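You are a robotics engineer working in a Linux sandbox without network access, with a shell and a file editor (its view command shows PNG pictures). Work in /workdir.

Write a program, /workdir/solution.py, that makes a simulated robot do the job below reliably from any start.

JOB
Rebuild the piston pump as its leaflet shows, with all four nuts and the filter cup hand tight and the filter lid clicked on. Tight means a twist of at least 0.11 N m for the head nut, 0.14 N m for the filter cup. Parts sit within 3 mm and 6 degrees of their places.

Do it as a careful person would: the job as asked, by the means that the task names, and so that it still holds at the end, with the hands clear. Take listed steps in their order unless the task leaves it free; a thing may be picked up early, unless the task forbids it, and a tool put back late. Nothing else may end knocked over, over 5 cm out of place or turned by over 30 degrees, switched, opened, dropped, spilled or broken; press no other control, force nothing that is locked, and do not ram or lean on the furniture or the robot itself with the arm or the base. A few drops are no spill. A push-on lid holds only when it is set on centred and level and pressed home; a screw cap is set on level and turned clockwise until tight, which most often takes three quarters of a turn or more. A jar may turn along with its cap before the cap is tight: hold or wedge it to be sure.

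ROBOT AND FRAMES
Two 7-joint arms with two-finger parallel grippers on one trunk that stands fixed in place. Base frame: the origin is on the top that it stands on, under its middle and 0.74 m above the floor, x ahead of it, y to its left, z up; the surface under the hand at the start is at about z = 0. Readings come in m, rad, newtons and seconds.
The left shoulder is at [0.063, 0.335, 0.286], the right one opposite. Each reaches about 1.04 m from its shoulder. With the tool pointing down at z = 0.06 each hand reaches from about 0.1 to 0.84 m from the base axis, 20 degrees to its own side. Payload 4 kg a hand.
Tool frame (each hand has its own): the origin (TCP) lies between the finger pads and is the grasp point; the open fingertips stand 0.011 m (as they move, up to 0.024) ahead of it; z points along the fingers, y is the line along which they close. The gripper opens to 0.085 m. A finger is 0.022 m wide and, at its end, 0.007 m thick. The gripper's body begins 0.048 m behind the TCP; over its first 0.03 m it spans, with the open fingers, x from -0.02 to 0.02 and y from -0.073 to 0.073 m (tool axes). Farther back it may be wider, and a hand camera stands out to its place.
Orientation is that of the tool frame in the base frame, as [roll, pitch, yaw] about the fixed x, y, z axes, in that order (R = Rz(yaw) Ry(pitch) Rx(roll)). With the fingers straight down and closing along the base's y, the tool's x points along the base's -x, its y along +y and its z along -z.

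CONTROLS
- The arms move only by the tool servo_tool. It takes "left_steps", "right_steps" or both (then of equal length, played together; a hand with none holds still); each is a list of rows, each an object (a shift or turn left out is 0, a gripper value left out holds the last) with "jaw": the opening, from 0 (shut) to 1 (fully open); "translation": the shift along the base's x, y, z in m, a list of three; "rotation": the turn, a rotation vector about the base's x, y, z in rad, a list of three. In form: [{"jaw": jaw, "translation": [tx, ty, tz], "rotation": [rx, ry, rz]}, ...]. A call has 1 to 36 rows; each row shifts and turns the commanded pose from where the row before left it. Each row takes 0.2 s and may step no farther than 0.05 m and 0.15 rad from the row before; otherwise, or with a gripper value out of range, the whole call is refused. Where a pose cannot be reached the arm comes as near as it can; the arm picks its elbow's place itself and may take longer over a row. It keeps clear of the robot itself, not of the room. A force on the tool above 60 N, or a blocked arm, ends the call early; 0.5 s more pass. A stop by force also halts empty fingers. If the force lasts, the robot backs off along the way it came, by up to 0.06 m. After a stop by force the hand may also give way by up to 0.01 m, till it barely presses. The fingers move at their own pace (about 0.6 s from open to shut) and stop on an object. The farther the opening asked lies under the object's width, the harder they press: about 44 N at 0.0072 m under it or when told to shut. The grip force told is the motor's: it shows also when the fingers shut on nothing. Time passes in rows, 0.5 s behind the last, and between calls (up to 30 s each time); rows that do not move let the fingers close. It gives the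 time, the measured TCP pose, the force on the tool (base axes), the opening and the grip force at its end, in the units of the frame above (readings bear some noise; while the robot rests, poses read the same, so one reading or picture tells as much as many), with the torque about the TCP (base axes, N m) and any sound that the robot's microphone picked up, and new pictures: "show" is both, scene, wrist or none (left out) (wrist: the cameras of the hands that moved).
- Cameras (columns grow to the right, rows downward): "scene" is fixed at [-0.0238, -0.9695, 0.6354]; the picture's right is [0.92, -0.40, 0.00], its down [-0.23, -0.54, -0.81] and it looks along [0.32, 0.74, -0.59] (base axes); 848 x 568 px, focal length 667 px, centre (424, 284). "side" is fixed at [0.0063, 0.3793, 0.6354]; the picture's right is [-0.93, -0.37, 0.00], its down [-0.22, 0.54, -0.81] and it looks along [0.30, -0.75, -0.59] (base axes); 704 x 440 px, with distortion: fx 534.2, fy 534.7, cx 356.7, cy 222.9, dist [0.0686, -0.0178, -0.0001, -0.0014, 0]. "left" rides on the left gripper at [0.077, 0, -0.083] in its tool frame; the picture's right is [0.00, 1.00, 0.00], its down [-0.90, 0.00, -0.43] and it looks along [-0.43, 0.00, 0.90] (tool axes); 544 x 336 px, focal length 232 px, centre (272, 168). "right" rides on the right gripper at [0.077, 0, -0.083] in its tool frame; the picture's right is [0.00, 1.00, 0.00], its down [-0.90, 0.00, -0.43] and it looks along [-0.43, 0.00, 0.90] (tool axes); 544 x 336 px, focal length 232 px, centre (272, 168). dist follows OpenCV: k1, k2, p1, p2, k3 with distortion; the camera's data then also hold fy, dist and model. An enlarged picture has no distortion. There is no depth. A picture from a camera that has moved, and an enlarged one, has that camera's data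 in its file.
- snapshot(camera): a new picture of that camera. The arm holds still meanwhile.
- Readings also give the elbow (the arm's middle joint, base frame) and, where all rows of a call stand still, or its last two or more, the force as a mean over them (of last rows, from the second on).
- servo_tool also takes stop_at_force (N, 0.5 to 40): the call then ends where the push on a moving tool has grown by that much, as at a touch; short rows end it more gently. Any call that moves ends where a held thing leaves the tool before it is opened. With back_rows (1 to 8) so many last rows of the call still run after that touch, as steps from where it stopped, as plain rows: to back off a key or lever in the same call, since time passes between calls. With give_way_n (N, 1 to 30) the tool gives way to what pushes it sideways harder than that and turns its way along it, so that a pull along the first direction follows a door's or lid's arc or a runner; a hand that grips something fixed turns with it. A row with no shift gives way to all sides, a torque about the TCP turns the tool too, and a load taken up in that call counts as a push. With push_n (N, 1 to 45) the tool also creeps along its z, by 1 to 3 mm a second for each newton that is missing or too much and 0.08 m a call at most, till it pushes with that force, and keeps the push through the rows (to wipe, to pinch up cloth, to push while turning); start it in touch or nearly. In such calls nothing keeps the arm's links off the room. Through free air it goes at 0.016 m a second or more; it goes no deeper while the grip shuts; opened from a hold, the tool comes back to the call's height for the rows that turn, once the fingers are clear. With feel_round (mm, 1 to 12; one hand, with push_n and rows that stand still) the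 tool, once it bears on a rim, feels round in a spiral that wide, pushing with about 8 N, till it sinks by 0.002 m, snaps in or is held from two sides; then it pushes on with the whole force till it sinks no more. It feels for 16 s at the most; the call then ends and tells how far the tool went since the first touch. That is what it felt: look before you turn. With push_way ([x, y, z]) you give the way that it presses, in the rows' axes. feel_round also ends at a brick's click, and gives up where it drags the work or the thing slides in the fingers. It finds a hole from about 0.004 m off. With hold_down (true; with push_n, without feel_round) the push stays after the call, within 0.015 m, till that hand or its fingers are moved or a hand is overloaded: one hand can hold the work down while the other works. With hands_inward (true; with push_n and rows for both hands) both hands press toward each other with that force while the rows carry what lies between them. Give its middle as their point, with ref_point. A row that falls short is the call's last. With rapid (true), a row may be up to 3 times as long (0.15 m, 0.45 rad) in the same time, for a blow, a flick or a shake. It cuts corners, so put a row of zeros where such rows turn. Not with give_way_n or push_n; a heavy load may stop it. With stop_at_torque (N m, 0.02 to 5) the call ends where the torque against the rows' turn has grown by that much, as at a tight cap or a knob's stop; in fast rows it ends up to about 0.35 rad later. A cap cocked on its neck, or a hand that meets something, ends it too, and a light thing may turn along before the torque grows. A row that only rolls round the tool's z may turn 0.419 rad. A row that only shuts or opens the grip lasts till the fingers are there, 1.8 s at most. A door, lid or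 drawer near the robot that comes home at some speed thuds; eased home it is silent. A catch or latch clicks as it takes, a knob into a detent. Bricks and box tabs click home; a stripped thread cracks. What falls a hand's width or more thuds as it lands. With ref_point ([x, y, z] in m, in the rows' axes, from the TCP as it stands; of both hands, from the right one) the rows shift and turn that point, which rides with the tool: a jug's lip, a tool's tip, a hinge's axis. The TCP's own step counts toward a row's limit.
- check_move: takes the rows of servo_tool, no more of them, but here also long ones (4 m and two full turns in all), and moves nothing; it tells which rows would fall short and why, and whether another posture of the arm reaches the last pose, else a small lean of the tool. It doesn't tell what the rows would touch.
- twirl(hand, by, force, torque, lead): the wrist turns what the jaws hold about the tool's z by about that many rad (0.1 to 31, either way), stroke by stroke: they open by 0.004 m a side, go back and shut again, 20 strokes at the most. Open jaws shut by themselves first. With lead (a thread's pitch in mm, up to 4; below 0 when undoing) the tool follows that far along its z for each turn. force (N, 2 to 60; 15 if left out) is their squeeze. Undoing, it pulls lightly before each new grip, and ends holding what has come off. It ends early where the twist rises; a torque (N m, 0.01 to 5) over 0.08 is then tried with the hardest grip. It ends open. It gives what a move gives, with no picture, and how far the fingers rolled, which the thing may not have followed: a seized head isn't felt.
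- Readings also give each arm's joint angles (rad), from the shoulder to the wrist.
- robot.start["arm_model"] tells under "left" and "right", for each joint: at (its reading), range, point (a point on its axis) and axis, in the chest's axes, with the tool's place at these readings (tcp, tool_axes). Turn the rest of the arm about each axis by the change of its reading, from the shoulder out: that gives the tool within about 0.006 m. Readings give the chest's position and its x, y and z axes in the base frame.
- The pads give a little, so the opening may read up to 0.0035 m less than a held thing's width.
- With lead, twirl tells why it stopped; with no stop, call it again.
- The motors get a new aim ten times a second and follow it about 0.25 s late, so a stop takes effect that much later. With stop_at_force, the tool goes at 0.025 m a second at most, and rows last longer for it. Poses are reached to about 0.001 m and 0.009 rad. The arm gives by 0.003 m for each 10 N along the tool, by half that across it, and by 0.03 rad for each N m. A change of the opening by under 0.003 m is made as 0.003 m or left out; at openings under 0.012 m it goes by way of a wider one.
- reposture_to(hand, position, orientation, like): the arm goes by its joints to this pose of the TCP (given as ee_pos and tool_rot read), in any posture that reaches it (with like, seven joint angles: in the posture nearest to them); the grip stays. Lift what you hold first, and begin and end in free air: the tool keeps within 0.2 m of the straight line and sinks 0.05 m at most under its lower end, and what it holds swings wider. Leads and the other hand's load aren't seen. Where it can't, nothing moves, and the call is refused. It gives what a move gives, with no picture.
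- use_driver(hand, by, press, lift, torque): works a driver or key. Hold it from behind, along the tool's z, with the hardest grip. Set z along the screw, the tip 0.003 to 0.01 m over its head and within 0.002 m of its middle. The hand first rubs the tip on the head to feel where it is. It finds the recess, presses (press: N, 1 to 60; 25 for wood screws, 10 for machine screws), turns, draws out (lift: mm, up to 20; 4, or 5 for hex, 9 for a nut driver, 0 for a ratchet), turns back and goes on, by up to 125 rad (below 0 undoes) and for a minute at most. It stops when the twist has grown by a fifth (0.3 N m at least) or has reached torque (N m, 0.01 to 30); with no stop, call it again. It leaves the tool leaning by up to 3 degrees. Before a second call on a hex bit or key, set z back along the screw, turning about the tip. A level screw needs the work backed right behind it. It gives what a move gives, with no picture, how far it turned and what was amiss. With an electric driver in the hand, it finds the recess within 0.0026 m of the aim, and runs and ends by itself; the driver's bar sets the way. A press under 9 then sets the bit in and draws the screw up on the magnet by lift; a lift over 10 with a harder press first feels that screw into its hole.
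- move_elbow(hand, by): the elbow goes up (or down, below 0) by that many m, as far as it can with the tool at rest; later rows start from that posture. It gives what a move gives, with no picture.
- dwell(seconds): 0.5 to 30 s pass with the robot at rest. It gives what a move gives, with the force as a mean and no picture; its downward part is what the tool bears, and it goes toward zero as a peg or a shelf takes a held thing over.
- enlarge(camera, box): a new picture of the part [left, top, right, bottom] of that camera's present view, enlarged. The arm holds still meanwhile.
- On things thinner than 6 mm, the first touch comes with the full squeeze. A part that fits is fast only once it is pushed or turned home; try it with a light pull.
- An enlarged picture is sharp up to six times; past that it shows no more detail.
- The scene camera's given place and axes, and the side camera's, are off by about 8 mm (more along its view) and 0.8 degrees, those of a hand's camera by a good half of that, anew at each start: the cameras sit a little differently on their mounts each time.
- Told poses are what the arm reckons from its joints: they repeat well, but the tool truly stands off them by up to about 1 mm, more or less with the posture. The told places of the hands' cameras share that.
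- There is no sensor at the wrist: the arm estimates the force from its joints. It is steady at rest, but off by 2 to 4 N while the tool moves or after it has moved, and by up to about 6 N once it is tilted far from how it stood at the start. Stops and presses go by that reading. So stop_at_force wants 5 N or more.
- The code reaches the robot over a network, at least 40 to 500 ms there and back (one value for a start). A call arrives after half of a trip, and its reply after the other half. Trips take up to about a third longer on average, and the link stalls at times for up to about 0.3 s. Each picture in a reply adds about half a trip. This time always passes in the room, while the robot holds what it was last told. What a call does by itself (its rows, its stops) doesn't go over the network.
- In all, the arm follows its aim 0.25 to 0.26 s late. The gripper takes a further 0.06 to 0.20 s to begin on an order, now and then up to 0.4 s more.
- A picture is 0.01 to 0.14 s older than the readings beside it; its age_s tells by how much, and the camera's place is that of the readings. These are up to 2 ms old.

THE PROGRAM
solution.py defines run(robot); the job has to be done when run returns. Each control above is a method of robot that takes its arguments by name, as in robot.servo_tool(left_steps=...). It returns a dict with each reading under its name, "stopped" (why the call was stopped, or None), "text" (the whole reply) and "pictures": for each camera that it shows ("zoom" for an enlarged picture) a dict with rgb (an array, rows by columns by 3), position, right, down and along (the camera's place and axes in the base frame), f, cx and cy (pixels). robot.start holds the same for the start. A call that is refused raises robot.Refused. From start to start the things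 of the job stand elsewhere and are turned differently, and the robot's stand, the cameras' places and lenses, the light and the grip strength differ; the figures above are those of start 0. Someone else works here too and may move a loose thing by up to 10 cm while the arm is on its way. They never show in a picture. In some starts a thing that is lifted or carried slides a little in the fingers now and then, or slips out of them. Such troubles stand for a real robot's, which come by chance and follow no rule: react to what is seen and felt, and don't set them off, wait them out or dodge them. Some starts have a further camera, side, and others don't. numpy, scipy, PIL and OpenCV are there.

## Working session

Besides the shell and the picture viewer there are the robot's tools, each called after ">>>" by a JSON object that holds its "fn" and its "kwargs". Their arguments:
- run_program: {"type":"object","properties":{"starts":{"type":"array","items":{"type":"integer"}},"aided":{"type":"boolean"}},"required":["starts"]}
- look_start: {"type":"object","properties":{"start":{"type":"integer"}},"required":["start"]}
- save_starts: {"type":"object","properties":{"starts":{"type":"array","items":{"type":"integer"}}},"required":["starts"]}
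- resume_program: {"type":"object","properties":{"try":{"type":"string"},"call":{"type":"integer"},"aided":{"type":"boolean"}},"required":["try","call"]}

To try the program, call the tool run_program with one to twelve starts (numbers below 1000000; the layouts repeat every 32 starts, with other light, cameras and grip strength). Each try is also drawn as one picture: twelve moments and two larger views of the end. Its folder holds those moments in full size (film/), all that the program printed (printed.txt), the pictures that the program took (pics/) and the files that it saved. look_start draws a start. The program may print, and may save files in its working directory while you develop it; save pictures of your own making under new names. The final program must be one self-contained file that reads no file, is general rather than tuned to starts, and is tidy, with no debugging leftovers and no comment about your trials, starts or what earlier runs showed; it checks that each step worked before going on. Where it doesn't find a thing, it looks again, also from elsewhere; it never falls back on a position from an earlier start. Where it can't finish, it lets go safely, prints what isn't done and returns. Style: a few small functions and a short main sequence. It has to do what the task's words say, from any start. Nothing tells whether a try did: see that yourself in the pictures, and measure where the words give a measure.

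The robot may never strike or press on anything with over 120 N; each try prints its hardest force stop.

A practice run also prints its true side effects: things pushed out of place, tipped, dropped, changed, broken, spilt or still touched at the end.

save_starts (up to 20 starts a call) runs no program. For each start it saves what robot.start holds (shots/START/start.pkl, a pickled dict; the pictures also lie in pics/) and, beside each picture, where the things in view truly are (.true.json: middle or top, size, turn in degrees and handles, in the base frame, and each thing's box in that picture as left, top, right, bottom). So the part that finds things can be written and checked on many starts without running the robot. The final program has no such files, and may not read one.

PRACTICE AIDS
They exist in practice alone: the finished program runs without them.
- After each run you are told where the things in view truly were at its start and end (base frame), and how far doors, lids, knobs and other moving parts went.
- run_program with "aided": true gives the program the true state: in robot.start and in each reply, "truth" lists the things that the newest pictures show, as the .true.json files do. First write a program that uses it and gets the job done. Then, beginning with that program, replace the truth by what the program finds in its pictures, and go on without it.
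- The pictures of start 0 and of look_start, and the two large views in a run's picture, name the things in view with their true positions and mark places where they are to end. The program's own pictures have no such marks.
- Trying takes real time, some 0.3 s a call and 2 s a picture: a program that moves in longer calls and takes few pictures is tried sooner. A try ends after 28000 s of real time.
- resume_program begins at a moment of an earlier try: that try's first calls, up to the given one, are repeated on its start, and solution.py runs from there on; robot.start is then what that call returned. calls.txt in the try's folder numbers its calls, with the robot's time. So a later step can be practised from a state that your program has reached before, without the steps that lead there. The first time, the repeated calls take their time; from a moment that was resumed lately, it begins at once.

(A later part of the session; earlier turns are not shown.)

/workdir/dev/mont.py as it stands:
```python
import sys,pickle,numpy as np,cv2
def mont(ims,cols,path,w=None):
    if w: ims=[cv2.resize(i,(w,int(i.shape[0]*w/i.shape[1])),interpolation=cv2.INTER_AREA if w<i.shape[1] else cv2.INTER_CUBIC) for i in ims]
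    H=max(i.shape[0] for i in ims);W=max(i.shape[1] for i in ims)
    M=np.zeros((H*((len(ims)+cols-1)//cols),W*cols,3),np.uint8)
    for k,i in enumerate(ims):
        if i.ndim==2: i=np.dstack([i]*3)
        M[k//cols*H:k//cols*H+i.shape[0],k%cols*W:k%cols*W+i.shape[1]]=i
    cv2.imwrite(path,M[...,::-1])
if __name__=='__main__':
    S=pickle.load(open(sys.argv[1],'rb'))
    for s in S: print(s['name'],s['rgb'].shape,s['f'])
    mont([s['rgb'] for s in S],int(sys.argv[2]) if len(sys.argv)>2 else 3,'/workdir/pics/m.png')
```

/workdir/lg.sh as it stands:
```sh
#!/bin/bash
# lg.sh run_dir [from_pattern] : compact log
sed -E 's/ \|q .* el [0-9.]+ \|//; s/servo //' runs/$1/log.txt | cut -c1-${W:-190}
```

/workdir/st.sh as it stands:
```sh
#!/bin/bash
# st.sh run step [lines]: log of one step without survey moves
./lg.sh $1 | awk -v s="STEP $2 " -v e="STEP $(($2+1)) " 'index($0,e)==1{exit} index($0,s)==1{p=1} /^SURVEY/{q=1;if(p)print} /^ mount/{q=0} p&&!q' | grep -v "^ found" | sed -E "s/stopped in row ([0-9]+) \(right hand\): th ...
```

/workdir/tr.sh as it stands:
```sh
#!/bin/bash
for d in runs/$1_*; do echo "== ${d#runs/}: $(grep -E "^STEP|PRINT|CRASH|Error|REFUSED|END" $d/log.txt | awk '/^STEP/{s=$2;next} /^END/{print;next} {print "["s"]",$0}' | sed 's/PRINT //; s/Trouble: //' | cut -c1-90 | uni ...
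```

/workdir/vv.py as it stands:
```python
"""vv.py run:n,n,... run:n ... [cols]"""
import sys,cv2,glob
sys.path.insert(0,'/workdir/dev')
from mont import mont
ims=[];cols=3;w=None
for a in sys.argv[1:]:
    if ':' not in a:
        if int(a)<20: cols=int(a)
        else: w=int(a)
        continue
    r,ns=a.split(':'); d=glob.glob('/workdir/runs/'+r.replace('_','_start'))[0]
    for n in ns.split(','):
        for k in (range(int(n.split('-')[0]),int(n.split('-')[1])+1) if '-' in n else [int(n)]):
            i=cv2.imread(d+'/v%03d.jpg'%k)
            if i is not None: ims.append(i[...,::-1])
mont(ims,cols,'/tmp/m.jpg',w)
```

>>> {"fn": "run_program", "kwargs": {"starts": [174,175,176,177,178,179,180,182,183,184,185,186]}}

```text
start 174: the program ran to its end; ended at 1226 s after 592 calls; force stops 0; side effects: none; picture: runs/044_start174/film.png
truly, at the start (base frame, m): finned cylinder middle [0.145, 0.028, 0.022], turned 28.0 degrees; piston middle [0.225, 0.226, 0.033], turned -104.0 degrees; valve plate middle [0.338, 0.084, 0.016], turned -113.0 degrees; disc valve middle [0.33, -0.15, 0.008], turned -63.0 degrees; disc valve middle [0.186, -0.131, 0.008], turned 113.0 degrees; cylinder head middle [0.248, 0.132, 0.018], turned 94.0 degrees; pleated filter middle [0.424, -0.209, 0.013], turned -94.0 degrees; head nut middle [0.44, -0.267, 0.008], turned -109.0 degrees; head nut middle [0.395, -0.305, 0.008], turned -97.0 degrees; head nut middle [0.279, -0.292, 0.007], turned 88.0 degrees; head nut middle [0.408, -0.095, 0.008], turned -7.0 degrees; filter cup middle [-0.013, -0.243, 0.015], turned -105.0 degrees; filter lid middle [0.327, -0.321, 0.009], turned -54.0 degrees; pump leaflet middle [0.554, 0.048, 0.133], turned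 -92.0 degrees; pump crankcase middle [0.288, -0.055, 0.067], turned -90.0 degrees; short plate rest middle [0.338, 0.084, 0.006], turned -113.0 degrees
truly, at the end (base frame, m): finned cylinder middle [0.281, -0.055, 0.072], turned 90.0 degrees; valve plate middle [0.281, -0.055, 0.098], turned -90.0 degrees; disc valve middle [0.281, -0.066, 0.106], turned 142.0 degrees; disc valve middle [0.281, -0.043, 0.106], turned 119.0 degrees; cylinder head middle [0.281, -0.055, 0.119], turned 90.0 degrees; pleated filter middle [0.28, -0.055, 0.152], turned -135.0 degrees; head nut middle [0.299, -0.085, 0.13], turned -156.0 degrees; head nut middle [0.261, -0.085, 0.13], turned -43.0 degrees; head nut middle [0.299, -0.025, 0.13], turned 78.0 degrees; head nut middle [0.261, -0.025, 0.13], turned -34.0 degrees; filter cup middle [0.281, -0.055, 0.143], turned 94.0 degrees; filter lid middle [0.281, -0.055, 0.162], turned -12.0 degrees; pump crankcase middle [0.288, -0.055, 0.067], turned -90.0 degrees; short plate rest middle [0.338, 0.084, 0.006], turned -113.0 degrees; pump leaflet middle [0.554, 0.048, 0.133], turned -92.0 degrees; pegged nut block middle [0.206, -0.24, 0.009], turned -89.0 degrees

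start 175: the program ran to its end; ended at 1064 s after 564 calls; force stops 0; side effects: none; picture: runs/044_start175/film.png
truly, at the start (base frame, m): finned cylinder middle [0.219, 0.023, 0.022], turned -171.0 degrees; piston middle [0.219, 0.119, 0.033], turned 96.0 degrees; valve plate middle [0.425, 0.034, 0.016], turned -56.0 degrees; disc valve middle [0.488, -0.254, 0.008], turned -159.0 degrees; disc valve middle [0.314, -0.404, 0.008], turned -40.0 degrees; cylinder head middle [0.184, -0.106, 0.018], turned -101.0 degrees; pleated filter middle [0.49, -0.42, 0.013], turned -7.0 degrees; head nut middle [0.196, -0.206, 0.008], turned 55.0 degrees; head nut middle [0.27, -0.198, 0.008], turned -97.0 degrees; head nut middle [0.48, -0.359, 0.008], turned 68.0 degrees; head nut middle [0.373, -0.313, 0.008], turned 53.0 degrees; filter cup middle [0.463, -0.102, 0.015], turned -140.0 degrees; filter lid middle [0.399, -0.379, 0.009], turned 94.0 degrees; pump leaflet middle [0.614, -0.105, 0.133], turned -90.0 degrees; pegged nut block middle [0.275, -0.283, 0.009], turned -89.0 degrees; pump crankcase middle [0.338, -0.105, 0.067], turned -90.0 degrees
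truly, at the end (base frame, m): finned cylinder middle [0.33, -0.104, 0.072], turned 90.0 degrees; piston middle [0.33, -0.104, 0.057], turned 66.0 degrees; valve plate middle [0.331, -0.104, 0.098], turned -90.0 degrees; disc valve middle [0.331, -0.116, 0.106], turned 130.0 degrees; disc valve middle [0.331, -0.093, 0.106], turned 22.0 degrees; cylinder head middle [0.331, -0.104, 0.119], turned -90.0 degrees; pleated filter middle [0.331, -0.104, 0.152], turned 143.0 degrees; head nut middle [0.311, -0.075, 0.13], turned 100.0 degrees; head nut middle [0.349, -0.075, 0.13], turned -145.0 degrees; head nut middle [0.349, -0.135, 0.13], turned 98.0 degrees; head nut middle [0.311, -0.135, 0.13], turned 92.0 degrees; filter cup middle [0.331, -0.104, 0.143], turned -69.0 degrees; filter lid middle [0.331, -0.104, 0.162], turned 137.0 degrees; pump crankcase middle [0.338, -0.105, 0.067], turned -90.0 degrees; short plate rest middle [0.426, 0.034, 0.006], turned -56.0 degrees; pump leaflet middle [0.614, -0.105, 0.133], turned -90.0 degrees

start 176: the program ran to its end; ended at 1426 s after 615 calls; force stops 0; side effects: none; picture: runs/044_start176/film.png
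truly, at the start (base frame, m): finned cylinder middle [0.116, -0.049, 0.022], turned 21.0 degrees; piston middle [0.568, 0.16, 0.033], turned -145.0 degrees; valve plate middle [0.403, 0.044, 0.016], turned -119.0 degrees; disc valve middle [0.174, 0.073, 0.008], turned 69.0 degrees; disc valve middle [0.217, -0.407, 0.008], turned 30.0 degrees; cylinder head middle [0.278, 0.074, 0.018], turned -62.0 degrees; pleated filter middle [0.46, -0.375, 0.013], turned 179.0 degrees; head nut middle [0.22, -0.127, 0.008], turned 125.0 degrees; head nut middle [0.455, -0.325, 0.008], turned 151.0 degrees; head nut middle [0.453, -0.058, 0.008], turned -118.0 degrees; head nut middle [0.319, -0.227, 0.008], turned -103.0 degrees; filter cup middle [0.155, -0.15, 0.015], turned 49.0 degrees; filter lid middle [0.447, -0.256, 0.009], turned -65.0 degrees; pump leaflet middle [0.604, -0.102, 0.133], turned -90.0 degrees; short plate rest middle [0.403, 0.044, 0.006], turned -119.0 degrees; pump crankcase middle [0.338, -0.105, 0.067], turned -90.0 degrees
truly, at the end (base frame, m): finned cylinder middle [0.33, -0.105, 0.072], turned -90.0 degrees; piston middle [0.33, -0.104, 0.057], turned -134.0 degrees; valve plate middle [0.331, -0.105, 0.098], turned -90.0 degrees; disc valve middle [0.33, -0.116, 0.106], turned 36.0 degrees; disc valve middle [0.33, -0.093, 0.106], turned 152.0 degrees; cylinder head middle [0.33, -0.104, 0.119], turned -90.0 degrees; pleated filter middle [0.33, -0.105, 0.152], turned -45.0 degrees; head nut middle [0.311, -0.075, 0.13], turned 78.0 degrees; head nut middle [0.349, -0.135, 0.13], turned 140.0 degrees; head nut middle [0.349, -0.075, 0.13], turned 133.0 degrees; head nut middle [0.311, -0.135, 0.13], turned -48.0 degrees; filter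 cup middle [0.33, -0.104, 0.143], turned 106.0 degrees; filter lid middle [0.33, -0.104, 0.162], turned -5.0 degrees; pump crankcase middle [0.338, -0.105, 0.067], turned -90.0 degrees; short plate rest middle [0.403, 0.044, 0.006], turned -119.0 degrees; pump leaflet middle [0.604, -0.102, 0.133], turned -90.0 degrees

start 177: the program ran to its end; ended at 1315 s after 656 calls; force stops 0; side effects: none; picture: runs/044_start177/film.png
truly, at the start (base frame, m): finned cylinder middle [0.245, -0.069, 0.022], turned -90.0 degrees; piston middle [0.222, 0.038, 0.033], turned 60.0 degrees; valve plate middle [0.351, -0.074, 0.016], turned -96.0 degrees; disc valve middle [0.251, -0.193, 0.008], turned 162.0 degrees; disc valve middle [0.148, -0.409, 0.008], turned 129.0 degrees; cylinder head middle [0.127, -0.178, 0.018], turned -134.0 degrees; pleated filter middle [0.441, -0.368, 0.013], turned -33.0 degrees; head nut middle [0.183, -0.288, 0.008], turned -1.0 degrees; head nut middle [0.341, -0.332, 0.008], turned 94.0 degrees; head nut middle [0.34, -0.477, 0.008], turned 135.0 degrees; head nut middle [0.151, -0.484, 0.008], turned -9.0 degrees; filter cup middle [0.463, -0.265, 0.015], turned 27.0 degrees; filter lid middle [0.433, -0.503, 0.009], turned 90.0 degrees; pump leaflet middle [0.614, -0.205, 0.133], turned -90.0 degrees; short plate rest middle [0.351, -0.074, 0.006], turned -96.0 degrees; piston block middle [0.395, 0.057, 0.016], turned -90.0 degrees
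truly, at the end (base frame, m): finned cylinder middle [0.33, -0.205, 0.072], turned -90.0 degrees; piston middle [0.33, -0.204, 0.057], turned 9.0 degrees; valve plate middle [0.33, -0.204, 0.098], turned -90.0 degrees; disc valve middle [0.33, -0.215, 0.106], turned 81.0 degrees; disc valve middle [0.33, -0.192, 0.106], turned 128.0 degrees; cylinder head middle [0.331, -0.204, 0.119], turned -90.0 degrees; pleated filter middle [0.33, -0.205, 0.152], turned -76.0 degrees; head nut middle [0.311, -0.175, 0.13], turned -98.0 degrees; head nut middle [0.349, -0.175, 0.13], turned 136.0 degrees; head nut middle [0.311, -0.235, 0.13], turned -166.0 degrees; head nut middle [0.349, -0.235, 0.13], turned 83.0 degrees; filter cup middle [0.331, -0.204, 0.143], turned 92.0 degrees; filter lid middle [0.331, -0.204, 0.162], turned 137.0 degrees; pump crankcase middle [0.338, -0.205, 0.067], turned -90.0 degrees; short plate rest middle [0.351, -0.074, 0.006], turned -96.0 degrees; pump leaflet middle [0.614, -0.205, 0.133], turned -90.0 degrees

start 178: the program ran to its end; ended at 1146 s after 622 calls; force stops 0; side effects: none; picture: runs/044_start178/film.png
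truly, at the start (base frame, m): finned cylinder middle [0.201, 0.063, 0.022], turned 0.0 degrees; piston middle [0.383, 0.174, 0.033], turned -123.0 degrees; valve plate middle [0.371, 0.084, 0.016], turned -93.0 degrees; disc valve middle [0.434, -0.038, 0.008], turned 22.0 degrees; disc valve middle [0.439, -0.227, 0.008], turned 24.0 degrees; cylinder head middle [0.259, 0.192, 0.018], turned 110.0 degrees; pleated filter middle [0.12, -0.236, 0.013], turned -159.0 degrees; head nut middle [0.219, -0.108, 0.008], turned 112.0 degrees; head nut middle [0.322, -0.149, 0.008], turned 112.0 degrees; head nut middle [0.48, 0.005, 0.008], turned 136.0 degrees; head nut middle [0.335, -0.255, 0.019], turned 90.0 degrees; filter cup middle [0.131, -0.119, 0.015], turned 83.0 degrees; filter lid middle [0.465, -0.326, 0.009], turned -91.0 degrees; pump leaflet middle [0.607, -0.043, 0.133], turned -89.0 degrees; short plate rest middle [0.371, 0.084, 0.006], turned -93.0 degrees; pump crankcase middle [0.338, -0.055, 0.067], turned -90.0 degrees
truly, at the end (base frame, m): finned cylinder middle [0.329, -0.055, 0.072], turned -90.0 degrees; piston middle [0.329, -0.055, 0.057], turned -134.0 degrees; valve plate middle [0.33, -0.054, 0.098], turned -90.0 degrees; disc valve middle [0.331, -0.043, 0.106], turned 113.0 degrees; disc valve middle [0.331, -0.066, 0.106], turned 48.0 degrees; cylinder head middle [0.331, -0.055, 0.119], turned 90.0 degrees; pleated filter middle [0.331, -0.055, 0.152], turned -173.0 degrees; head nut middle [0.311, -0.025, 0.13], turned 90.0 degrees; head nut middle [0.349, -0.085, 0.13], turned 89.0 degrees; head nut middle [0.311, -0.085, 0.13], turned 21.0 degrees; head nut middle [0.349, -0.025, 0.13], turned 142.0 degrees; filter cup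 middle [0.331, -0.055, 0.143], turned 106.0 degrees; filter lid middle [0.331, -0.055, 0.162], turned -50.0 degrees; pump crankcase middle [0.338, -0.055, 0.067], turned -90.0 degrees; short plate rest middle [0.371, 0.084, 0.006], turned -93.0 degrees; pump leaflet middle [0.607, -0.043, 0.133], turned -89.0 degrees

start 179: the program ran to its end; ended at 729 s after 317 calls; force stops 0; side effects: none; picture: runs/044_start179/film.png
truly, at the start (base frame, m): finned cylinder middle [0.231, 0.135, 0.022], turned 21.0 degrees; piston middle [0.41, 0.021, 0.033], turned -88.0 degrees; valve plate middle [0.342, 0.027, 0.016], turned -95.0 degrees; disc valve middle [0.414, -0.289, 0.008], turned 140.0 degrees; disc valve middle [0.282, -0.387, 0.008], turned -99.0 degrees; cylinder head middle [0.244, 0.032, 0.018], turned 43.0 degrees; pleated filter middle [0.482, -0.371, 0.013], turned -21.0 degrees; head nut middle [0.382, -0.21, 0.008], turned -140.0 degrees; head nut middle [0.323, -0.409, 0.008], turned 41.0 degrees; head nut middle [0.186, -0.382, 0.008], turned -76.0 degrees; head nut middle [0.185, -0.413, 0.008], turned 15.0 degrees; filter cup middle [0.387, -0.377, 0.015], turned -135.0 degrees; filter lid middle [0.095, -0.182, 0.009], turned 53.0 degrees; pump leaflet middle [0.614, -0.105, 0.133], turned -90.0 degrees; pegged nut block middle [0.255, -0.295, 0.009], turned -90.0 degrees; pump crankcase middle [0.338, -0.105, 0.067], turned -90.0 degrees
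truly, at the end (base frame, m): finned cylinder middle [0.33, -0.104, 0.072], turned 90.0 degrees; piston middle [0.143, -0.177, 0.033], turned 115.0 degrees; valve plate middle [0.342, 0.027, 0.016], turned -95.0 degrees; disc valve middle [0.414, -0.289, 0.008], turned 140.0 degrees; disc valve middle [0.282, -0.387, 0.008], turned -99.0 degrees; cylinder head middle [0.244, 0.032, 0.018], turned 43.0 degrees; pleated filter middle [0.482, -0.371, 0.013], turned -21.0 degrees; head nut middle [0.382, -0.21, 0.008], turned -140.0 degrees; head nut middle [0.323, -0.409, 0.008], turned 41.0 degrees; head nut middle [0.186, -0.382, 0.008], turned -76.0 degrees; head nut middle [0.185, -0.413, 0.008], turned 15.0 degrees; filter cup middle [0.387, -0.377, 0.015], turned -135.0 degrees; filter lid middle [0.095, -0.182, 0.009], turned 53.0 degrees; pump crankcase middle [0.338, -0.105, 0.067], turned -90.0 degrees; short plate rest middle [0.342, 0.027, 0.006], turned -95.0 degrees; pump leaflet middle [0.614, -0.105, 0.133], turned -90.0 degrees
truly, parts that move: light switch rocker turns from -7 (shut) to 7 (open) degrees: 7 at the start, 7 to 7 on the way, 7 at the end

start 180: the program ran to its end; ended at 1195 s after 614 calls; force stops 0; side effects: none; picture: runs/044_start180/film.png
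truly, at the start (base frame, m): finned cylinder middle [0.185, -0.444, 0.022], turned 147.0 degrees; piston middle [0.477, -0.105, 0.033], turned 139.0 degrees; valve plate middle [0.353, -0.235, 0.016], turned -94.0 degrees; disc valve middle [0.441, -0.338, 0.008], turned 163.0 degrees; disc valve middle [0.457, -0.372, 0.008], turned -121.0 degrees; cylinder head middle [0.255, -0.193, 0.018], turned 114.0 degrees; pleated filter middle [0.085, -0.601, 0.013], turned 66.0 degrees; head nut middle [0.26, -0.633, 0.019], turned 139.0 degrees; head nut middle [0.356, -0.552, 0.008], turned 112.0 degrees; head nut middle [0.145, -0.66, 0.008], turned 146.0 degrees; head nut middle [0.135, -0.54, 0.008], turned -162.0 degrees; filter cup middle [0.454, -0.551, 0.015], turned -168.0 degrees; filter lid middle [0.457, -0.696, 0.009], turned -93.0 degrees; pressure plate middle [0.405, 0.038, 0.024], turned -104.0 degrees; piston block middle [0.395, -0.143, 0.016], turned -90.0 degrees; spring bolt middle [0.298, -0.046, 0.018], turned -90.0 degrees
truly, at the end (base frame, m): finned cylinder middle [0.33, -0.404, 0.072], turned 90.0 degrees; piston middle [0.33, -0.404, 0.057], turned 98.0 degrees; valve plate middle [0.331, -0.405, 0.098], turned -90.0 degrees; disc valve middle [0.331, -0.417, 0.106], turned 165.0 degrees; disc valve middle [0.331, -0.394, 0.106], turned -122.0 degrees; cylinder head middle [0.331, -0.405, 0.119], turned 90.0 degrees; pleated filter middle [0.33, -0.405, 0.152], turned 99.0 degrees; head nut middle [0.349, -0.375, 0.13], turned 84.0 degrees; head nut middle [0.311, -0.435, 0.13], turned 23.0 degrees; head nut middle [0.349, -0.435, 0.13], turned -152.0 degrees; head nut middle [0.311, -0.375, 0.13], turned 150.0 degrees; filter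 cup middle [0.331, -0.405, 0.143], turned 138.0 degrees; filter lid middle [0.331, -0.405, 0.162], turned -59.0 degrees; pump crankcase middle [0.338, -0.405, 0.067], turned -90.0 degrees; short plate rest middle [0.353, -0.235, 0.006], turned -94.0 degrees; pump leaflet middle [0.613, -0.388, 0.133], turned -90.0 degrees

start 182: the program ran to its end; ended at 1121 s after 589 calls; force stops 0; side effects: none; picture: runs/044_start182/film.png
truly, at the start (base frame, m): finned cylinder middle [0.276, 0.076, 0.022], turned 70.0 degrees; piston middle [0.463, -0.04, 0.033], turned -4.0 degrees; valve plate middle [0.388, 0.026, 0.016], turned -91.0 degrees; disc valve middle [0.485, -0.389, 0.008], turned -23.0 degrees; disc valve middle [0.197, -0.065, 0.008], turned 141.0 degrees; cylinder head middle [0.129, 0.015, 0.018], turned 53.0 degrees; pleated filter middle [0.45, -0.292, 0.013], turned 5.0 degrees; head nut middle [0.158, -0.192, 0.008], turned -73.0 degrees; head nut middle [0.448, -0.1, 0.008], turned 59.0 degrees; head nut middle [0.2, -0.193, 0.008], turned 17.0 degrees; head nut middle [0.236, -0.188, 0.008], turned -116.0 degrees; filter cup middle [0.441, -0.221, 0.015], turned 62.0 degrees; filter lid middle [0.344, -0.406, 0.009], turned -177.0 degrees; pump leaflet middle [0.604, -0.092, 0.133], turned -88.0 degrees; short plate rest middle [0.388, 0.026, 0.006], turned -91.0 degrees; pump crankcase middle [0.338, -0.105, 0.067], turned -90.0 degrees
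truly, at the end (base frame, m): finned cylinder middle [0.331, -0.104, 0.072], turned 90.0 degrees; piston middle [0.331, -0.104, 0.057], turned -3.0 degrees; valve plate middle [0.33, -0.105, 0.098], turned -90.0 degrees; disc valve middle [0.33, -0.116, 0.106], turned 22.0 degrees; disc valve middle [0.33, -0.093, 0.106], turned 124.0 degrees; cylinder head middle [0.33, -0.104, 0.119], turned 90.0 degrees; pleated filter middle [0.33, -0.105, 0.152], turned -43.0 degrees; head nut middle [0.349, -0.135, 0.13], turned -21.0 degrees; head nut middle [0.311, -0.075, 0.13], turned -21.0 degrees; head nut middle [0.349, -0.075, 0.13], turned -84.0 degrees; head nut middle [0.311, -0.135, 0.13], turned -149.0 degrees; filter cup middle [0.33, -0.104, 0.143], turned 99.0 degrees; filter lid middle [0.33, -0.104, 0.162], turned -121.0 degrees; pump crankcase middle [0.338, -0.105, 0.067], turned -90.0 degrees; short plate rest middle [0.388, 0.026, 0.006], turned -91.0 degrees; pump leaflet middle [0.604, -0.092, 0.133], turned -88.0 degrees

start 183: the program ran to its end; ended at 1473 s after 719 calls; force stops 0; side effects: none; picture: runs/044_start183/film.png
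truly, at the start (base frame, m): finned cylinder middle [0.191, 0.022, 0.022], turned -71.0 degrees; piston middle [0.378, 0.134, 0.033], turned -64.0 degrees; valve plate middle [0.364, -0.067, 0.016], turned -107.0 degrees; disc valve middle [0.234, -0.491, 0.008], turned 117.0 degrees; disc valve middle [0.264, -0.445, 0.019], turned 92.0 degrees; cylinder head middle [0.109, -0.189, 0.018], turned -135.0 degrees; pleated filter middle [0.396, -0.344, 0.013], turned 95.0 degrees; head nut middle [0.332, -0.383, 0.008], turned -42.0 degrees; head nut middle [0.465, -0.523, 0.008], turned 91.0 degrees; head nut middle [0.267, -0.088, 0.008], turned 64.0 degrees; head nut middle [0.166, -0.414, 0.008], turned 155.0 degrees; filter cup middle [0.096, -0.514, 0.015], turned -85.0 degrees; filter lid middle [0.215, -0.243, 0.009], turned 140.0 degrees; pegged nut block middle [0.248, -0.394, 0.009], turned -90.0 degrees; piston block middle [0.395, 0.057, 0.016], turned -90.0 degrees; pump leaflet middle [0.614, -0.205, 0.133], turned -90.0 degrees
truly, at the end (base frame, m): finned cylinder middle [0.331, -0.205, 0.072], turned -90.0 degrees; piston middle [0.331, -0.205, 0.057], turned -93.0 degrees; valve plate middle [0.331, -0.204, 0.098], turned -90.0 degrees; disc valve middle [0.331, -0.193, 0.106], turned 120.0 degrees; disc valve middle [0.331, -0.216, 0.106], turned 177.0 degrees; cylinder head middle [0.331, -0.205, 0.119], turned -90.0 degrees; pleated filter middle [0.331, -0.204, 0.152], turned 52.0 degrees; head nut middle [0.311, -0.235, 0.13], turned 35.0 degrees; head nut middle [0.349, -0.175, 0.13], turned 97.0 degrees; head nut middle [0.311, -0.175, 0.13], turned 43.0 degrees; head nut middle [0.349, -0.235, 0.13], turned -78.0 degrees; filter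 cup middle [0.331, -0.205, 0.143], turned 84.0 degrees; filter lid middle [0.331, -0.205, 0.162], turned 76.0 degrees; pump crankcase middle [0.338, -0.205, 0.067], turned -90.0 degrees; short plate rest middle [0.364, -0.067, 0.006], turned -106.0 degrees; pump leaflet middle [0.614, -0.205, 0.133], turned -90.0 degrees

start 184: the program ran to its end; ended at 1219 s after 602 calls; force stops 0; side effects: none; picture: runs/044_start184/film.png
truly, at the start (base frame, m): finned cylinder middle [0.124, -0.152, 0.022], turned 63.0 degrees; piston middle [0.532, 0.233, 0.033], turned 13.0 degrees; valve plate middle [0.307, 0.041, 0.016], turned -96.0 degrees; disc valve middle [0.276, -0.201, 0.008], turned 172.0 degrees; disc valve middle [0.446, -0.291, 0.008], turned 56.0 degrees; cylinder head middle [0.228, 0.15, 0.018], turned 177.0 degrees; pleated filter middle [0.416, -0.229, 0.013], turned -4.0 degrees; head nut middle [0.241, -0.343, 0.019], turned -85.0 degrees; head nut middle [0.234, -0.146, 0.008], turned -130.0 degrees; head nut middle [0.152, -0.379, 0.008], turned -7.0 degrees; head nut middle [0.375, -0.338, 0.008], turned 153.0 degrees; filter cup middle [0.414, 0.031, 0.015], turned -75.0 degrees; filter lid middle [0.444, -0.385, 0.009], turned 79.0 degrees; pump leaflet middle [0.596, -0.094, 0.133], turned -90.0 degrees; pump crankcase middle [0.338, -0.105, 0.067], turned -90.0 degrees; light switch rocker middle [0.736, -0.3, 0.453], turned to 7.0 degrees (shut -7.0, open 7.0)
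truly, at the end (base frame, m): finned cylinder middle [0.33, -0.105, 0.072], turned 90.0 degrees; piston middle [0.33, -0.105, 0.057], turned 45.0 degrees; valve plate middle [0.33, -0.105, 0.098], turned -90.0 degrees; disc valve middle [0.33, -0.116, 0.106], turned 165.0 degrees; disc valve middle [0.331, -0.093, 0.106], turned 86.0 degrees; cylinder head middle [0.33, -0.104, 0.119], turned 90.0 degrees; pleated filter middle [0.331, -0.104, 0.152], turned 112.0 degrees; head nut middle [0.311, -0.135, 0.13], turned -32.0 degrees; head nut middle [0.349, -0.075, 0.13], turned -91.0 degrees; head nut middle [0.311, -0.075, 0.13], turned 34.0 degrees; head nut middle [0.349, -0.135, 0.13], turned 153.0 degrees; filter cup middle [0.33, -0.104, 0.143], turned -22.0 degrees; filter lid middle [0.33, -0.104, 0.162], turned 131.0 degrees; pump crankcase middle [0.338, -0.105, 0.067], turned -90.0 degrees; short plate rest middle [0.307, 0.041, 0.006], turned -96.0 degrees; pump leaflet middle [0.596, -0.094, 0.133], turned -90.0 degrees
truly, parts that move: light switch rocker turns from -7 (shut) to 7 (open) degrees: 7 at the start, 7 to 7 on the way, 7 at the end

start 185: the program ran to its end; ended at 1147 s after 621 calls; force stops 0; side effects: none; picture: runs/044_start185/film.png
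truly, at the start (base frame, m): finned cylinder middle [0.471, 0.232, 0.022], turned -10.0 degrees; piston middle [0.41, -0.077, 0.033], turned 76.0 degrees; valve plate middle [0.379, 0.084, 0.016], turned -79.0 degrees; disc valve middle [0.192, -0.056, 0.008], turned -28.0 degrees; disc valve middle [0.183, -0.168, 0.019], turned -90.0 degrees; cylinder head middle [0.237, 0.198, 0.018], turned -12.0 degrees; pleated filter middle [0.311, -0.19, 0.013], turned -26.0 degrees; head nut middle [0.422, -0.336, 0.008], turned -89.0 degrees; head nut middle [0.136, -0.039, 0.008], turned 132.0 degrees; head nut middle [0.132, 0.036, 0.008], turned 3.0 degrees; head nut middle [0.206, -0.122, 0.008], turned -180.0 degrees; filter cup middle [0.103, -0.136, 0.015], turned 143.0 degrees; filter lid middle [0.356, -0.357, 0.009], turned -123.0 degrees; pump leaflet middle [0.558, -0.052, 0.133], turned -93.0 degrees; short plate rest middle [0.379, 0.084, 0.006], turned -79.0 degrees; pegged nut block middle [0.206, -0.233, 0.009], turned -90.0 degrees
truly, at the end (base frame, m): finned cylinder middle [0.281, -0.054, 0.072], turned 90.0 degrees; piston middle [0.281, -0.054, 0.057], turned 91.0 degrees; valve plate middle [0.281, -0.054, 0.098], turned -90.0 degrees; disc valve middle [0.28, -0.066, 0.106], turned -105.0 degrees; disc valve middle [0.281, -0.042, 0.106], turned -63.0 degrees; cylinder head middle [0.28, -0.054, 0.119], turned -90.0 degrees; pleated filter middle [0.281, -0.054, 0.152], turned 93.0 degrees; head nut middle [0.261, -0.085, 0.13], turned -33.0 degrees; head nut middle [0.261, -0.025, 0.13], turned 155.0 degrees; head nut middle [0.299, -0.085, 0.13], turned -25.0 degrees; head nut middle [0.299, -0.025, 0.13], turned 29.0 degrees; filter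 cup middle [0.28, -0.054, 0.143], turned 159.0 degrees; filter lid middle [0.28, -0.054, 0.162], turned -62.0 degrees; pump crankcase middle [0.288, -0.055, 0.067], turned -90.0 degrees; short plate rest middle [0.378, 0.084, 0.006], turned -79.0 degrees; pump leaflet middle [0.558, -0.052, 0.133], turned -93.0 degrees

start 186: the program ran to its end; ended at 1190 s after 584 calls; force stops 0; side effects: none; picture: runs/044_start186/film.png
truly, at the start (base frame, m): finned cylinder middle [0.15, -0.207, 0.022], turned 43.0 degrees; piston middle [0.411, -0.286, 0.033], turned 119.0 degrees; valve plate middle [0.29, -0.231, 0.016], turned -54.0 degrees; disc valve middle [0.343, -0.526, 0.008], turned -66.0 degrees; disc valve middle [0.409, -0.633, 0.008], turned -159.0 degrees; cylinder head middle [0.112, -0.425, 0.018], turned 178.0 degrees; pleated filter middle [0.107, -0.632, 0.013], turned -127.0 degrees; head nut middle [0.456, -0.385, 0.008], turned 47.0 degrees; head nut middle [0.216, -0.365, 0.008], turned 45.0 degrees; head nut middle [0.365, -0.739, 0.008], turned 0.0 degrees; head nut middle [0.195, -0.439, 0.008], turned -96.0 degrees; filter cup middle [0.428, -0.573, 0.015], turned -176.0 degrees; filter lid middle [0.561, -0.693, 0.009], turned 2.0 degrees; pump crankcase middle [0.338, -0.405, 0.067], turned -90.0 degrees; pump leaflet middle [0.608, -0.412, 0.133], turned -90.0 degrees; pressure plate middle [0.405, 0.038, 0.024], turned -104.0 degrees
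truly, at the end (base frame, m): finned cylinder middle [0.33, -0.404, 0.072], turned -90.0 degrees; piston middle [0.331, -0.404, 0.057], turned 95.0 degrees; valve plate middle [0.331, -0.404, 0.098], turned -90.0 degrees; disc valve middle [0.331, -0.393, 0.106], turned -1.0 degrees; disc valve middle [0.331, -0.415, 0.106], turned -138.0 degrees; cylinder head middle [0.331, -0.405, 0.119], turned -90.0 degrees; pleated filter middle [0.331, -0.404, 0.152], turned -100.0 degrees; head nut middle [0.311, -0.435, 0.13], turned -34.0 degrees; head nut middle [0.349, -0.375, 0.13], turned 89.0 degrees; head nut middle [0.349, -0.435, 0.13], turned 33.0 degrees; head nut middle [0.311, -0.375, 0.13], turned -145.0 degrees; filter cup middle [0.331, -0.405, 0.143], turned 147.0 degrees; filter lid middle [0.331, -0.405, 0.162], turned 15.0 degrees; pump crankcase middle [0.338, -0.405, 0.067], turned -90.0 degrees; pump leaflet middle [0.608, -0.412, 0.133], turned -90.0 degrees; short plate rest middle [0.29, -0.231, 0.006], turned -54.0 degrees
truly, parts that move: light switch rocker turns from -7 (shut) to 7 (open) degrees: 7 at the start, 7 to 7 on the way, 7 at the end
```

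```bash
cd /workdir; ./tr.sh 044; W=150 ./st.sh 044_start179 1 400 | grep -v '^  #' | head -150
```

```text
== 044_start174: END real 2009 
== 044_start175: END real 1869 
== 044_start176: [0] the finned cylinder left the fingers. END real 2221 
== 044_start177: [0] the finned cylinder is not where it was seen. [0] the finned cylinder left the fingers. END real 2294 
== 044_start178: [8] the head nut is not where it was seen. END real 1906 
== 044_start179: [1] the piston is not where it was seen. [1] the piston left the fingers. 2 [1] the piston is not where it was seen. 3 [1] no piston was found. [1] Stopped: the piston could not be fitted. Not done: piston, valve plate, disc valve, di END real 1217 
== 044_start180: [7] the head nut left the fingers. END real 1971 
== 044_start182: END real 1853 
== 044_start183: 2 [5] the cylinder head left the fingers. [9] the head nut left the fingers. END real 2214 
== 044_start184: [7] the head nut is not where it was seen. END real 2000 
== 044_start185: [0] the finned cylinder is not where it was seen. END real 2025 
== 044_start186: END real 1953 
STEP 1 piston call 61 real 336
 #63 123.5 4 [411.2 21.6 167.6] F [-1.7, 0.7, 2.2] Mz 0.2 w 49.5 0.1
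 #64 125.5 1 sf14 [411. 21. 132.] F [-2.9, -0.3, 4.4] Mz 0.11 w 49.5 0.0 heard: thud
 fit hover piston [408.18 17.63 -0. ] yaw -1.1 tilt [0. 0.] moved [-2.7 -3.85 -0. ] score 0.10 SIDE 0 ['0.10', '0.09']
 fit 10 recognise [408.24 17.47 -0.98] yaw -0.0 tilt [0. 0.] score 0.11 
PRINT Trouble: the piston is not where it was seen.
SURVEY
 mount [2.4 5.54 0.91] [ 0.41 -4.1 1.15] pump [ 330.75 -104.4 -0. ] yaw -90.0 tilt [0. 0.]
 #100 217.2 31 [485.9 -7.4 162.9] F [-2.4, 1.2, 4.8] Mz 0.14 w 50.4 0.1
 #101 220.5 2 sf14 [485.8 -7.6 94.6] F [0.6, 2.1, 3.4] Mz 0.24 w 50.4 0.0
 fit hover piston [438.58 9.83 18.9 ] yaw 69.9 tilt [ 53.82 -19.65] moved [ 0.13 -0.05 0. ] score 0.49 SIDE 1 ['0.15', '0.49']
 fit 11 recognise [438.78 9.73 18.48] yaw 70.0 tilt [ 53.83 -19.61] score 0.52 
 #104 223.8 2 sf12 [485.5 -6.6 60.6] F [-0.6, 1.9, 5.1] Mz 0.4 w 50.4 0.0
 #105 225.8 6 sf8 [485.6 -6.5 35.8] F [-1.1, 1.7, 5.1] Mz 0.1 w 50.4 0.0
 #106 227.2 2 [485.7 -6.5 36.1] F [-0.9, 2.0, 5.5] Mz 0.09 w 37.6 33.6
 #108 228.7 3 [485. -7. 76.4] F [0.0, -0.1, 2.9] Mz 0.15 w 37.6 33.3
 fit 12 measure_load [438.15 10.58 58.58] yaw -28.0 tilt [ 53.81 -19.69] score 0.46 off [-0.21 0.09 -0.18]
 #112 234.5 12 [171.4 -84.3 186.6] F [-0.3, 0.0, 4.0] Mz 0.14 w 37.6 33.7
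 #113 240.2 3 sf14 [170.9 -85.7 61.4] F [-1.2, 0.8, 4.0] Mz 0.05 w 37.6 34.2
 fit 13 measure_load [146.6 -41.24 43.76] yaw 29.5 tilt [ 28.55 -49.68] score 0.47 off [-0.07 0.17 -0.15]
 #115 245.0 14 sf9 [171.6 -84.9 36.3] F [-0.5, 0.4, 5.0] Mz 0.08 w 37.6 34.3 STOP14 force
 #116 246.3 2 [171.6 -84.9 36.2] F [-0.5, 0.0, 4.8] Mz 0.07 w 46.4 0.0
 #117 248.3 7 [171.1 -85.2 95.9] F [-0.6, 0.1, 3.1] Mz 0.27 w 46.4 0.0
 #119 252.8 16 [ 186.5 -110.9 172.7] F [-0.4, 0.0, 4.3] Mz -0.16 w 50.4 0.1
 #120 253.8 2 [ 186.5 -111. 230. ] F [-0.2, 0.3, 4.1] Mz -0.16 w 50.4 0.1
 #121 256.4 repos 0 {'hand': 'right', 'position': [0.1865, -0.111, 0.23], 'orientation': [-3.14, -0.993, 2.086], 'like': [np.float64(-0.0252619731979
 #122 257.4 2 [ 186.1 -111.5 171.6] F [-0.7, 0.6, 7.7] Mz -0.09 w 50.4 0.0
 #123 261.6 2 sf14 [ 186.9 -111. 85.2] F [-1.5, 1.2, 7.8] Mz -0.24 w 50.4 0.1
 fit hover piston [148.13 -40.32 18.9 ] yaw 30.0 tilt [ 28.66 -49.61] moved [ 1.9 0.56 -0.08] score 0.48 SIDE 1 ['0.11', '0.48']
 fit 14 recognise [148.18 -40.71 19.88] yaw 30.1 tilt [ 28.75 -49.56] score 0.51 
 #126 265.0 2 sf12 [ 187.3 -109.9 50. ] F [0.7, -0.2, 8.3] Mz -0.16 w 50.4 0.2
 #127 266.9 6 sf8 [ 188. -109.9 25.1] F [0.3, 1.4, 6.2] Mz -0.03 w 50.4 0.0
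 #128 268.1 2 [ 188. -110. 25.2] F [0.3, 1.2, 6.6] Mz -0.02 w 37.6 33.1
 #130 269.6 3 [ 187.7 -110.1 65.4] F [-0.2, -0.3, 3.1] Mz -0.16 w 37.6 33.3
 #132 271.3 29 [ 188.3 -110.2 187.9] F [-0.7, 2.5, 5.1] Mz -0.16 w 25.3 0.1 stopped in row 4 (right hand): the held thing left the tool; the comman
PRINT Trouble: the piston left the fingers.
SURVEY
 mount [2.4 5.54 0.91] [ 0.41 -4.1 1.15] pump [ 330.7 -104.28 -0. ] yaw -89.8 tilt [0. 0.]
 #169 364.9 15 [300.3 -50. 167.7] F [-4.7, 0.2, 1.5] Mz 0.67 w 50.4 0.2
 fit 15 recognise [ 330.22 -109.33 149.83] yaw 163.6 tilt [3.65 1.9 ] score 0.16 
PRINT Trouble: the piston is not where it was seen.
SURVEY
 mount [2.4 5.54 0.91] [ 0.41 -4.1 1.15] pump [ 330.59 -104.41 -0. ] yaw -89.8 tilt [0. 0.]
 #205 455.1 10 [ 380.6 -106. 161.3] F [-2.1, 0.1, 5.5] Mz 0.4 w 50.4 0.0
 #206 458.3 2 sf14 [ 380.1 -107.2 95.3] F [0.1, 1.4, 5.1] Mz 0.3 w 50.4 0.1
 fit hover piston [ 327.96 -128.42 30.4 ] yaw 104.6 tilt [55.45 14.44] moved [-3.52 -9.39 11.5 ] score 0.21 SIDE 1 ['0.18', '0.21']
 fit 16 recognise [ 327.66 -128.94 29.88] yaw 105.1 tilt [55.32 14.9 ] score 0.22 
PRINT Trouble: the piston is not where it was seen.
SURVEY
 mount [2.4 5.54 0.91] [ 0.41 -4.1 1.15] pump [ 330.84 -104.45 -0. ] yaw -90.0 tilt [0. 0.]
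PRINT Trouble: no piston was found.
SURVEY
 mount [2.4 5.54 0.91] [ 0.41 -4.1 1.15] pump [ 331.05 -104.42 -0. ] yaw -89.9 tilt [0. 0.]
PRINT Trouble: no piston was found.
SURVEY
 mount [2.4 5.54 0.91] [ 0.41 -4.1 1.15] pump [ 330.3 -104.41 -0. ] yaw -89.9 tilt [0. 0.]
PRINT Trouble: no piston was found.
PRINT Stopped: the piston could not be fitted. Not done: piston, valve plate, disc valve, disc valve, cylinder head, head nut, head nut, head nut, hea
 #317 728.7 2 [ 330.1 -104.6 319.9] F [-1.7, -0.2, 3.2] Mz 0.15 w 85.1 0.1
END real 1217
```

```bash
cd /workdir; grep -n "found piston\|stopped in row" runs/044_start179/log.txt | cut -c1-300; ls runs/044_start179 | head -60; python vv.py 044_179:10-16 4 400
```

```text
24: found piston 0.50@411,21,50
33: found piston block 0.60@396,157,16
53:  #57 115.9 servo 6 {'stop_at_force': 7} [ 329.8 -104.1   93.6] F [-0.2, -0.5, 0.0] Mz 0.17 w 56.1 33.9 |q [ 0.22  0.53 -0.63  2.11  0.51  0.65  0.36] el 0.6501 | stopped in row 6 (right hand): the force on the tool changed by as much as was asked; the commanded pose now lies on the row's line, a
84: found piston
93: found piston block 0.50@396,157,16
107:  #115 245.0 servo 14 {'stop_at_force': 9} [171.6 -84.9  36.3] F [-0.5, 0.4, 5.0] Mz 0.08 w 37.6 34.3 |q [ 0.86  0.54 -0.35  2.42  0.72  0.26  0.21] el 0.647 | stopped in row 14 (right hand): the force on the tool changed by as much as was asked; the commanded pose now lies on the row's line, as
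121:  #132 271.3 servo 29  [ 188.3 -110.2  187.9] F [-0.7, 2.5, 5.1] Mz -0.16 w 25.3 0.1 |q [-0.7   0.69 -0.95  2.43 -0.6   0.72  2.42] el 0.6141 | stopped in row 4 (right hand): the held thing left the tool; the commanded pose is now the measured one
144: found piston 0.50@333,-105,99(3.1)
153: found piston block 0.49@395,157,16
177: found piston
186: found piston block 0.71@396,157,16
217: found piston
226: found piston block 0.48@396,157,16
248: found piston
257: found piston block 0.54@395,157,16
284: found piston
293: found piston block 0.70@395,157,16
calls.txt
film
film.png
log.txt
pics
printed.txt
solution.py
state0.pkl
state1.pkl
survey1.pkl
survey2.pkl
survey3.pkl
survey4.pkl
survey5.pkl
survey6.pkl
survey7.pkl
v001.jpg
v002.jpg
v003.jpg
v004.jpg
v005.jpg
v006.jpg
v007.jpg
v008.jpg
v009.jpg
v010.jpg
v011.jpg
v012.jpg
v013.jpg
v014.jpg
v015.jpg
v016.jpg
```

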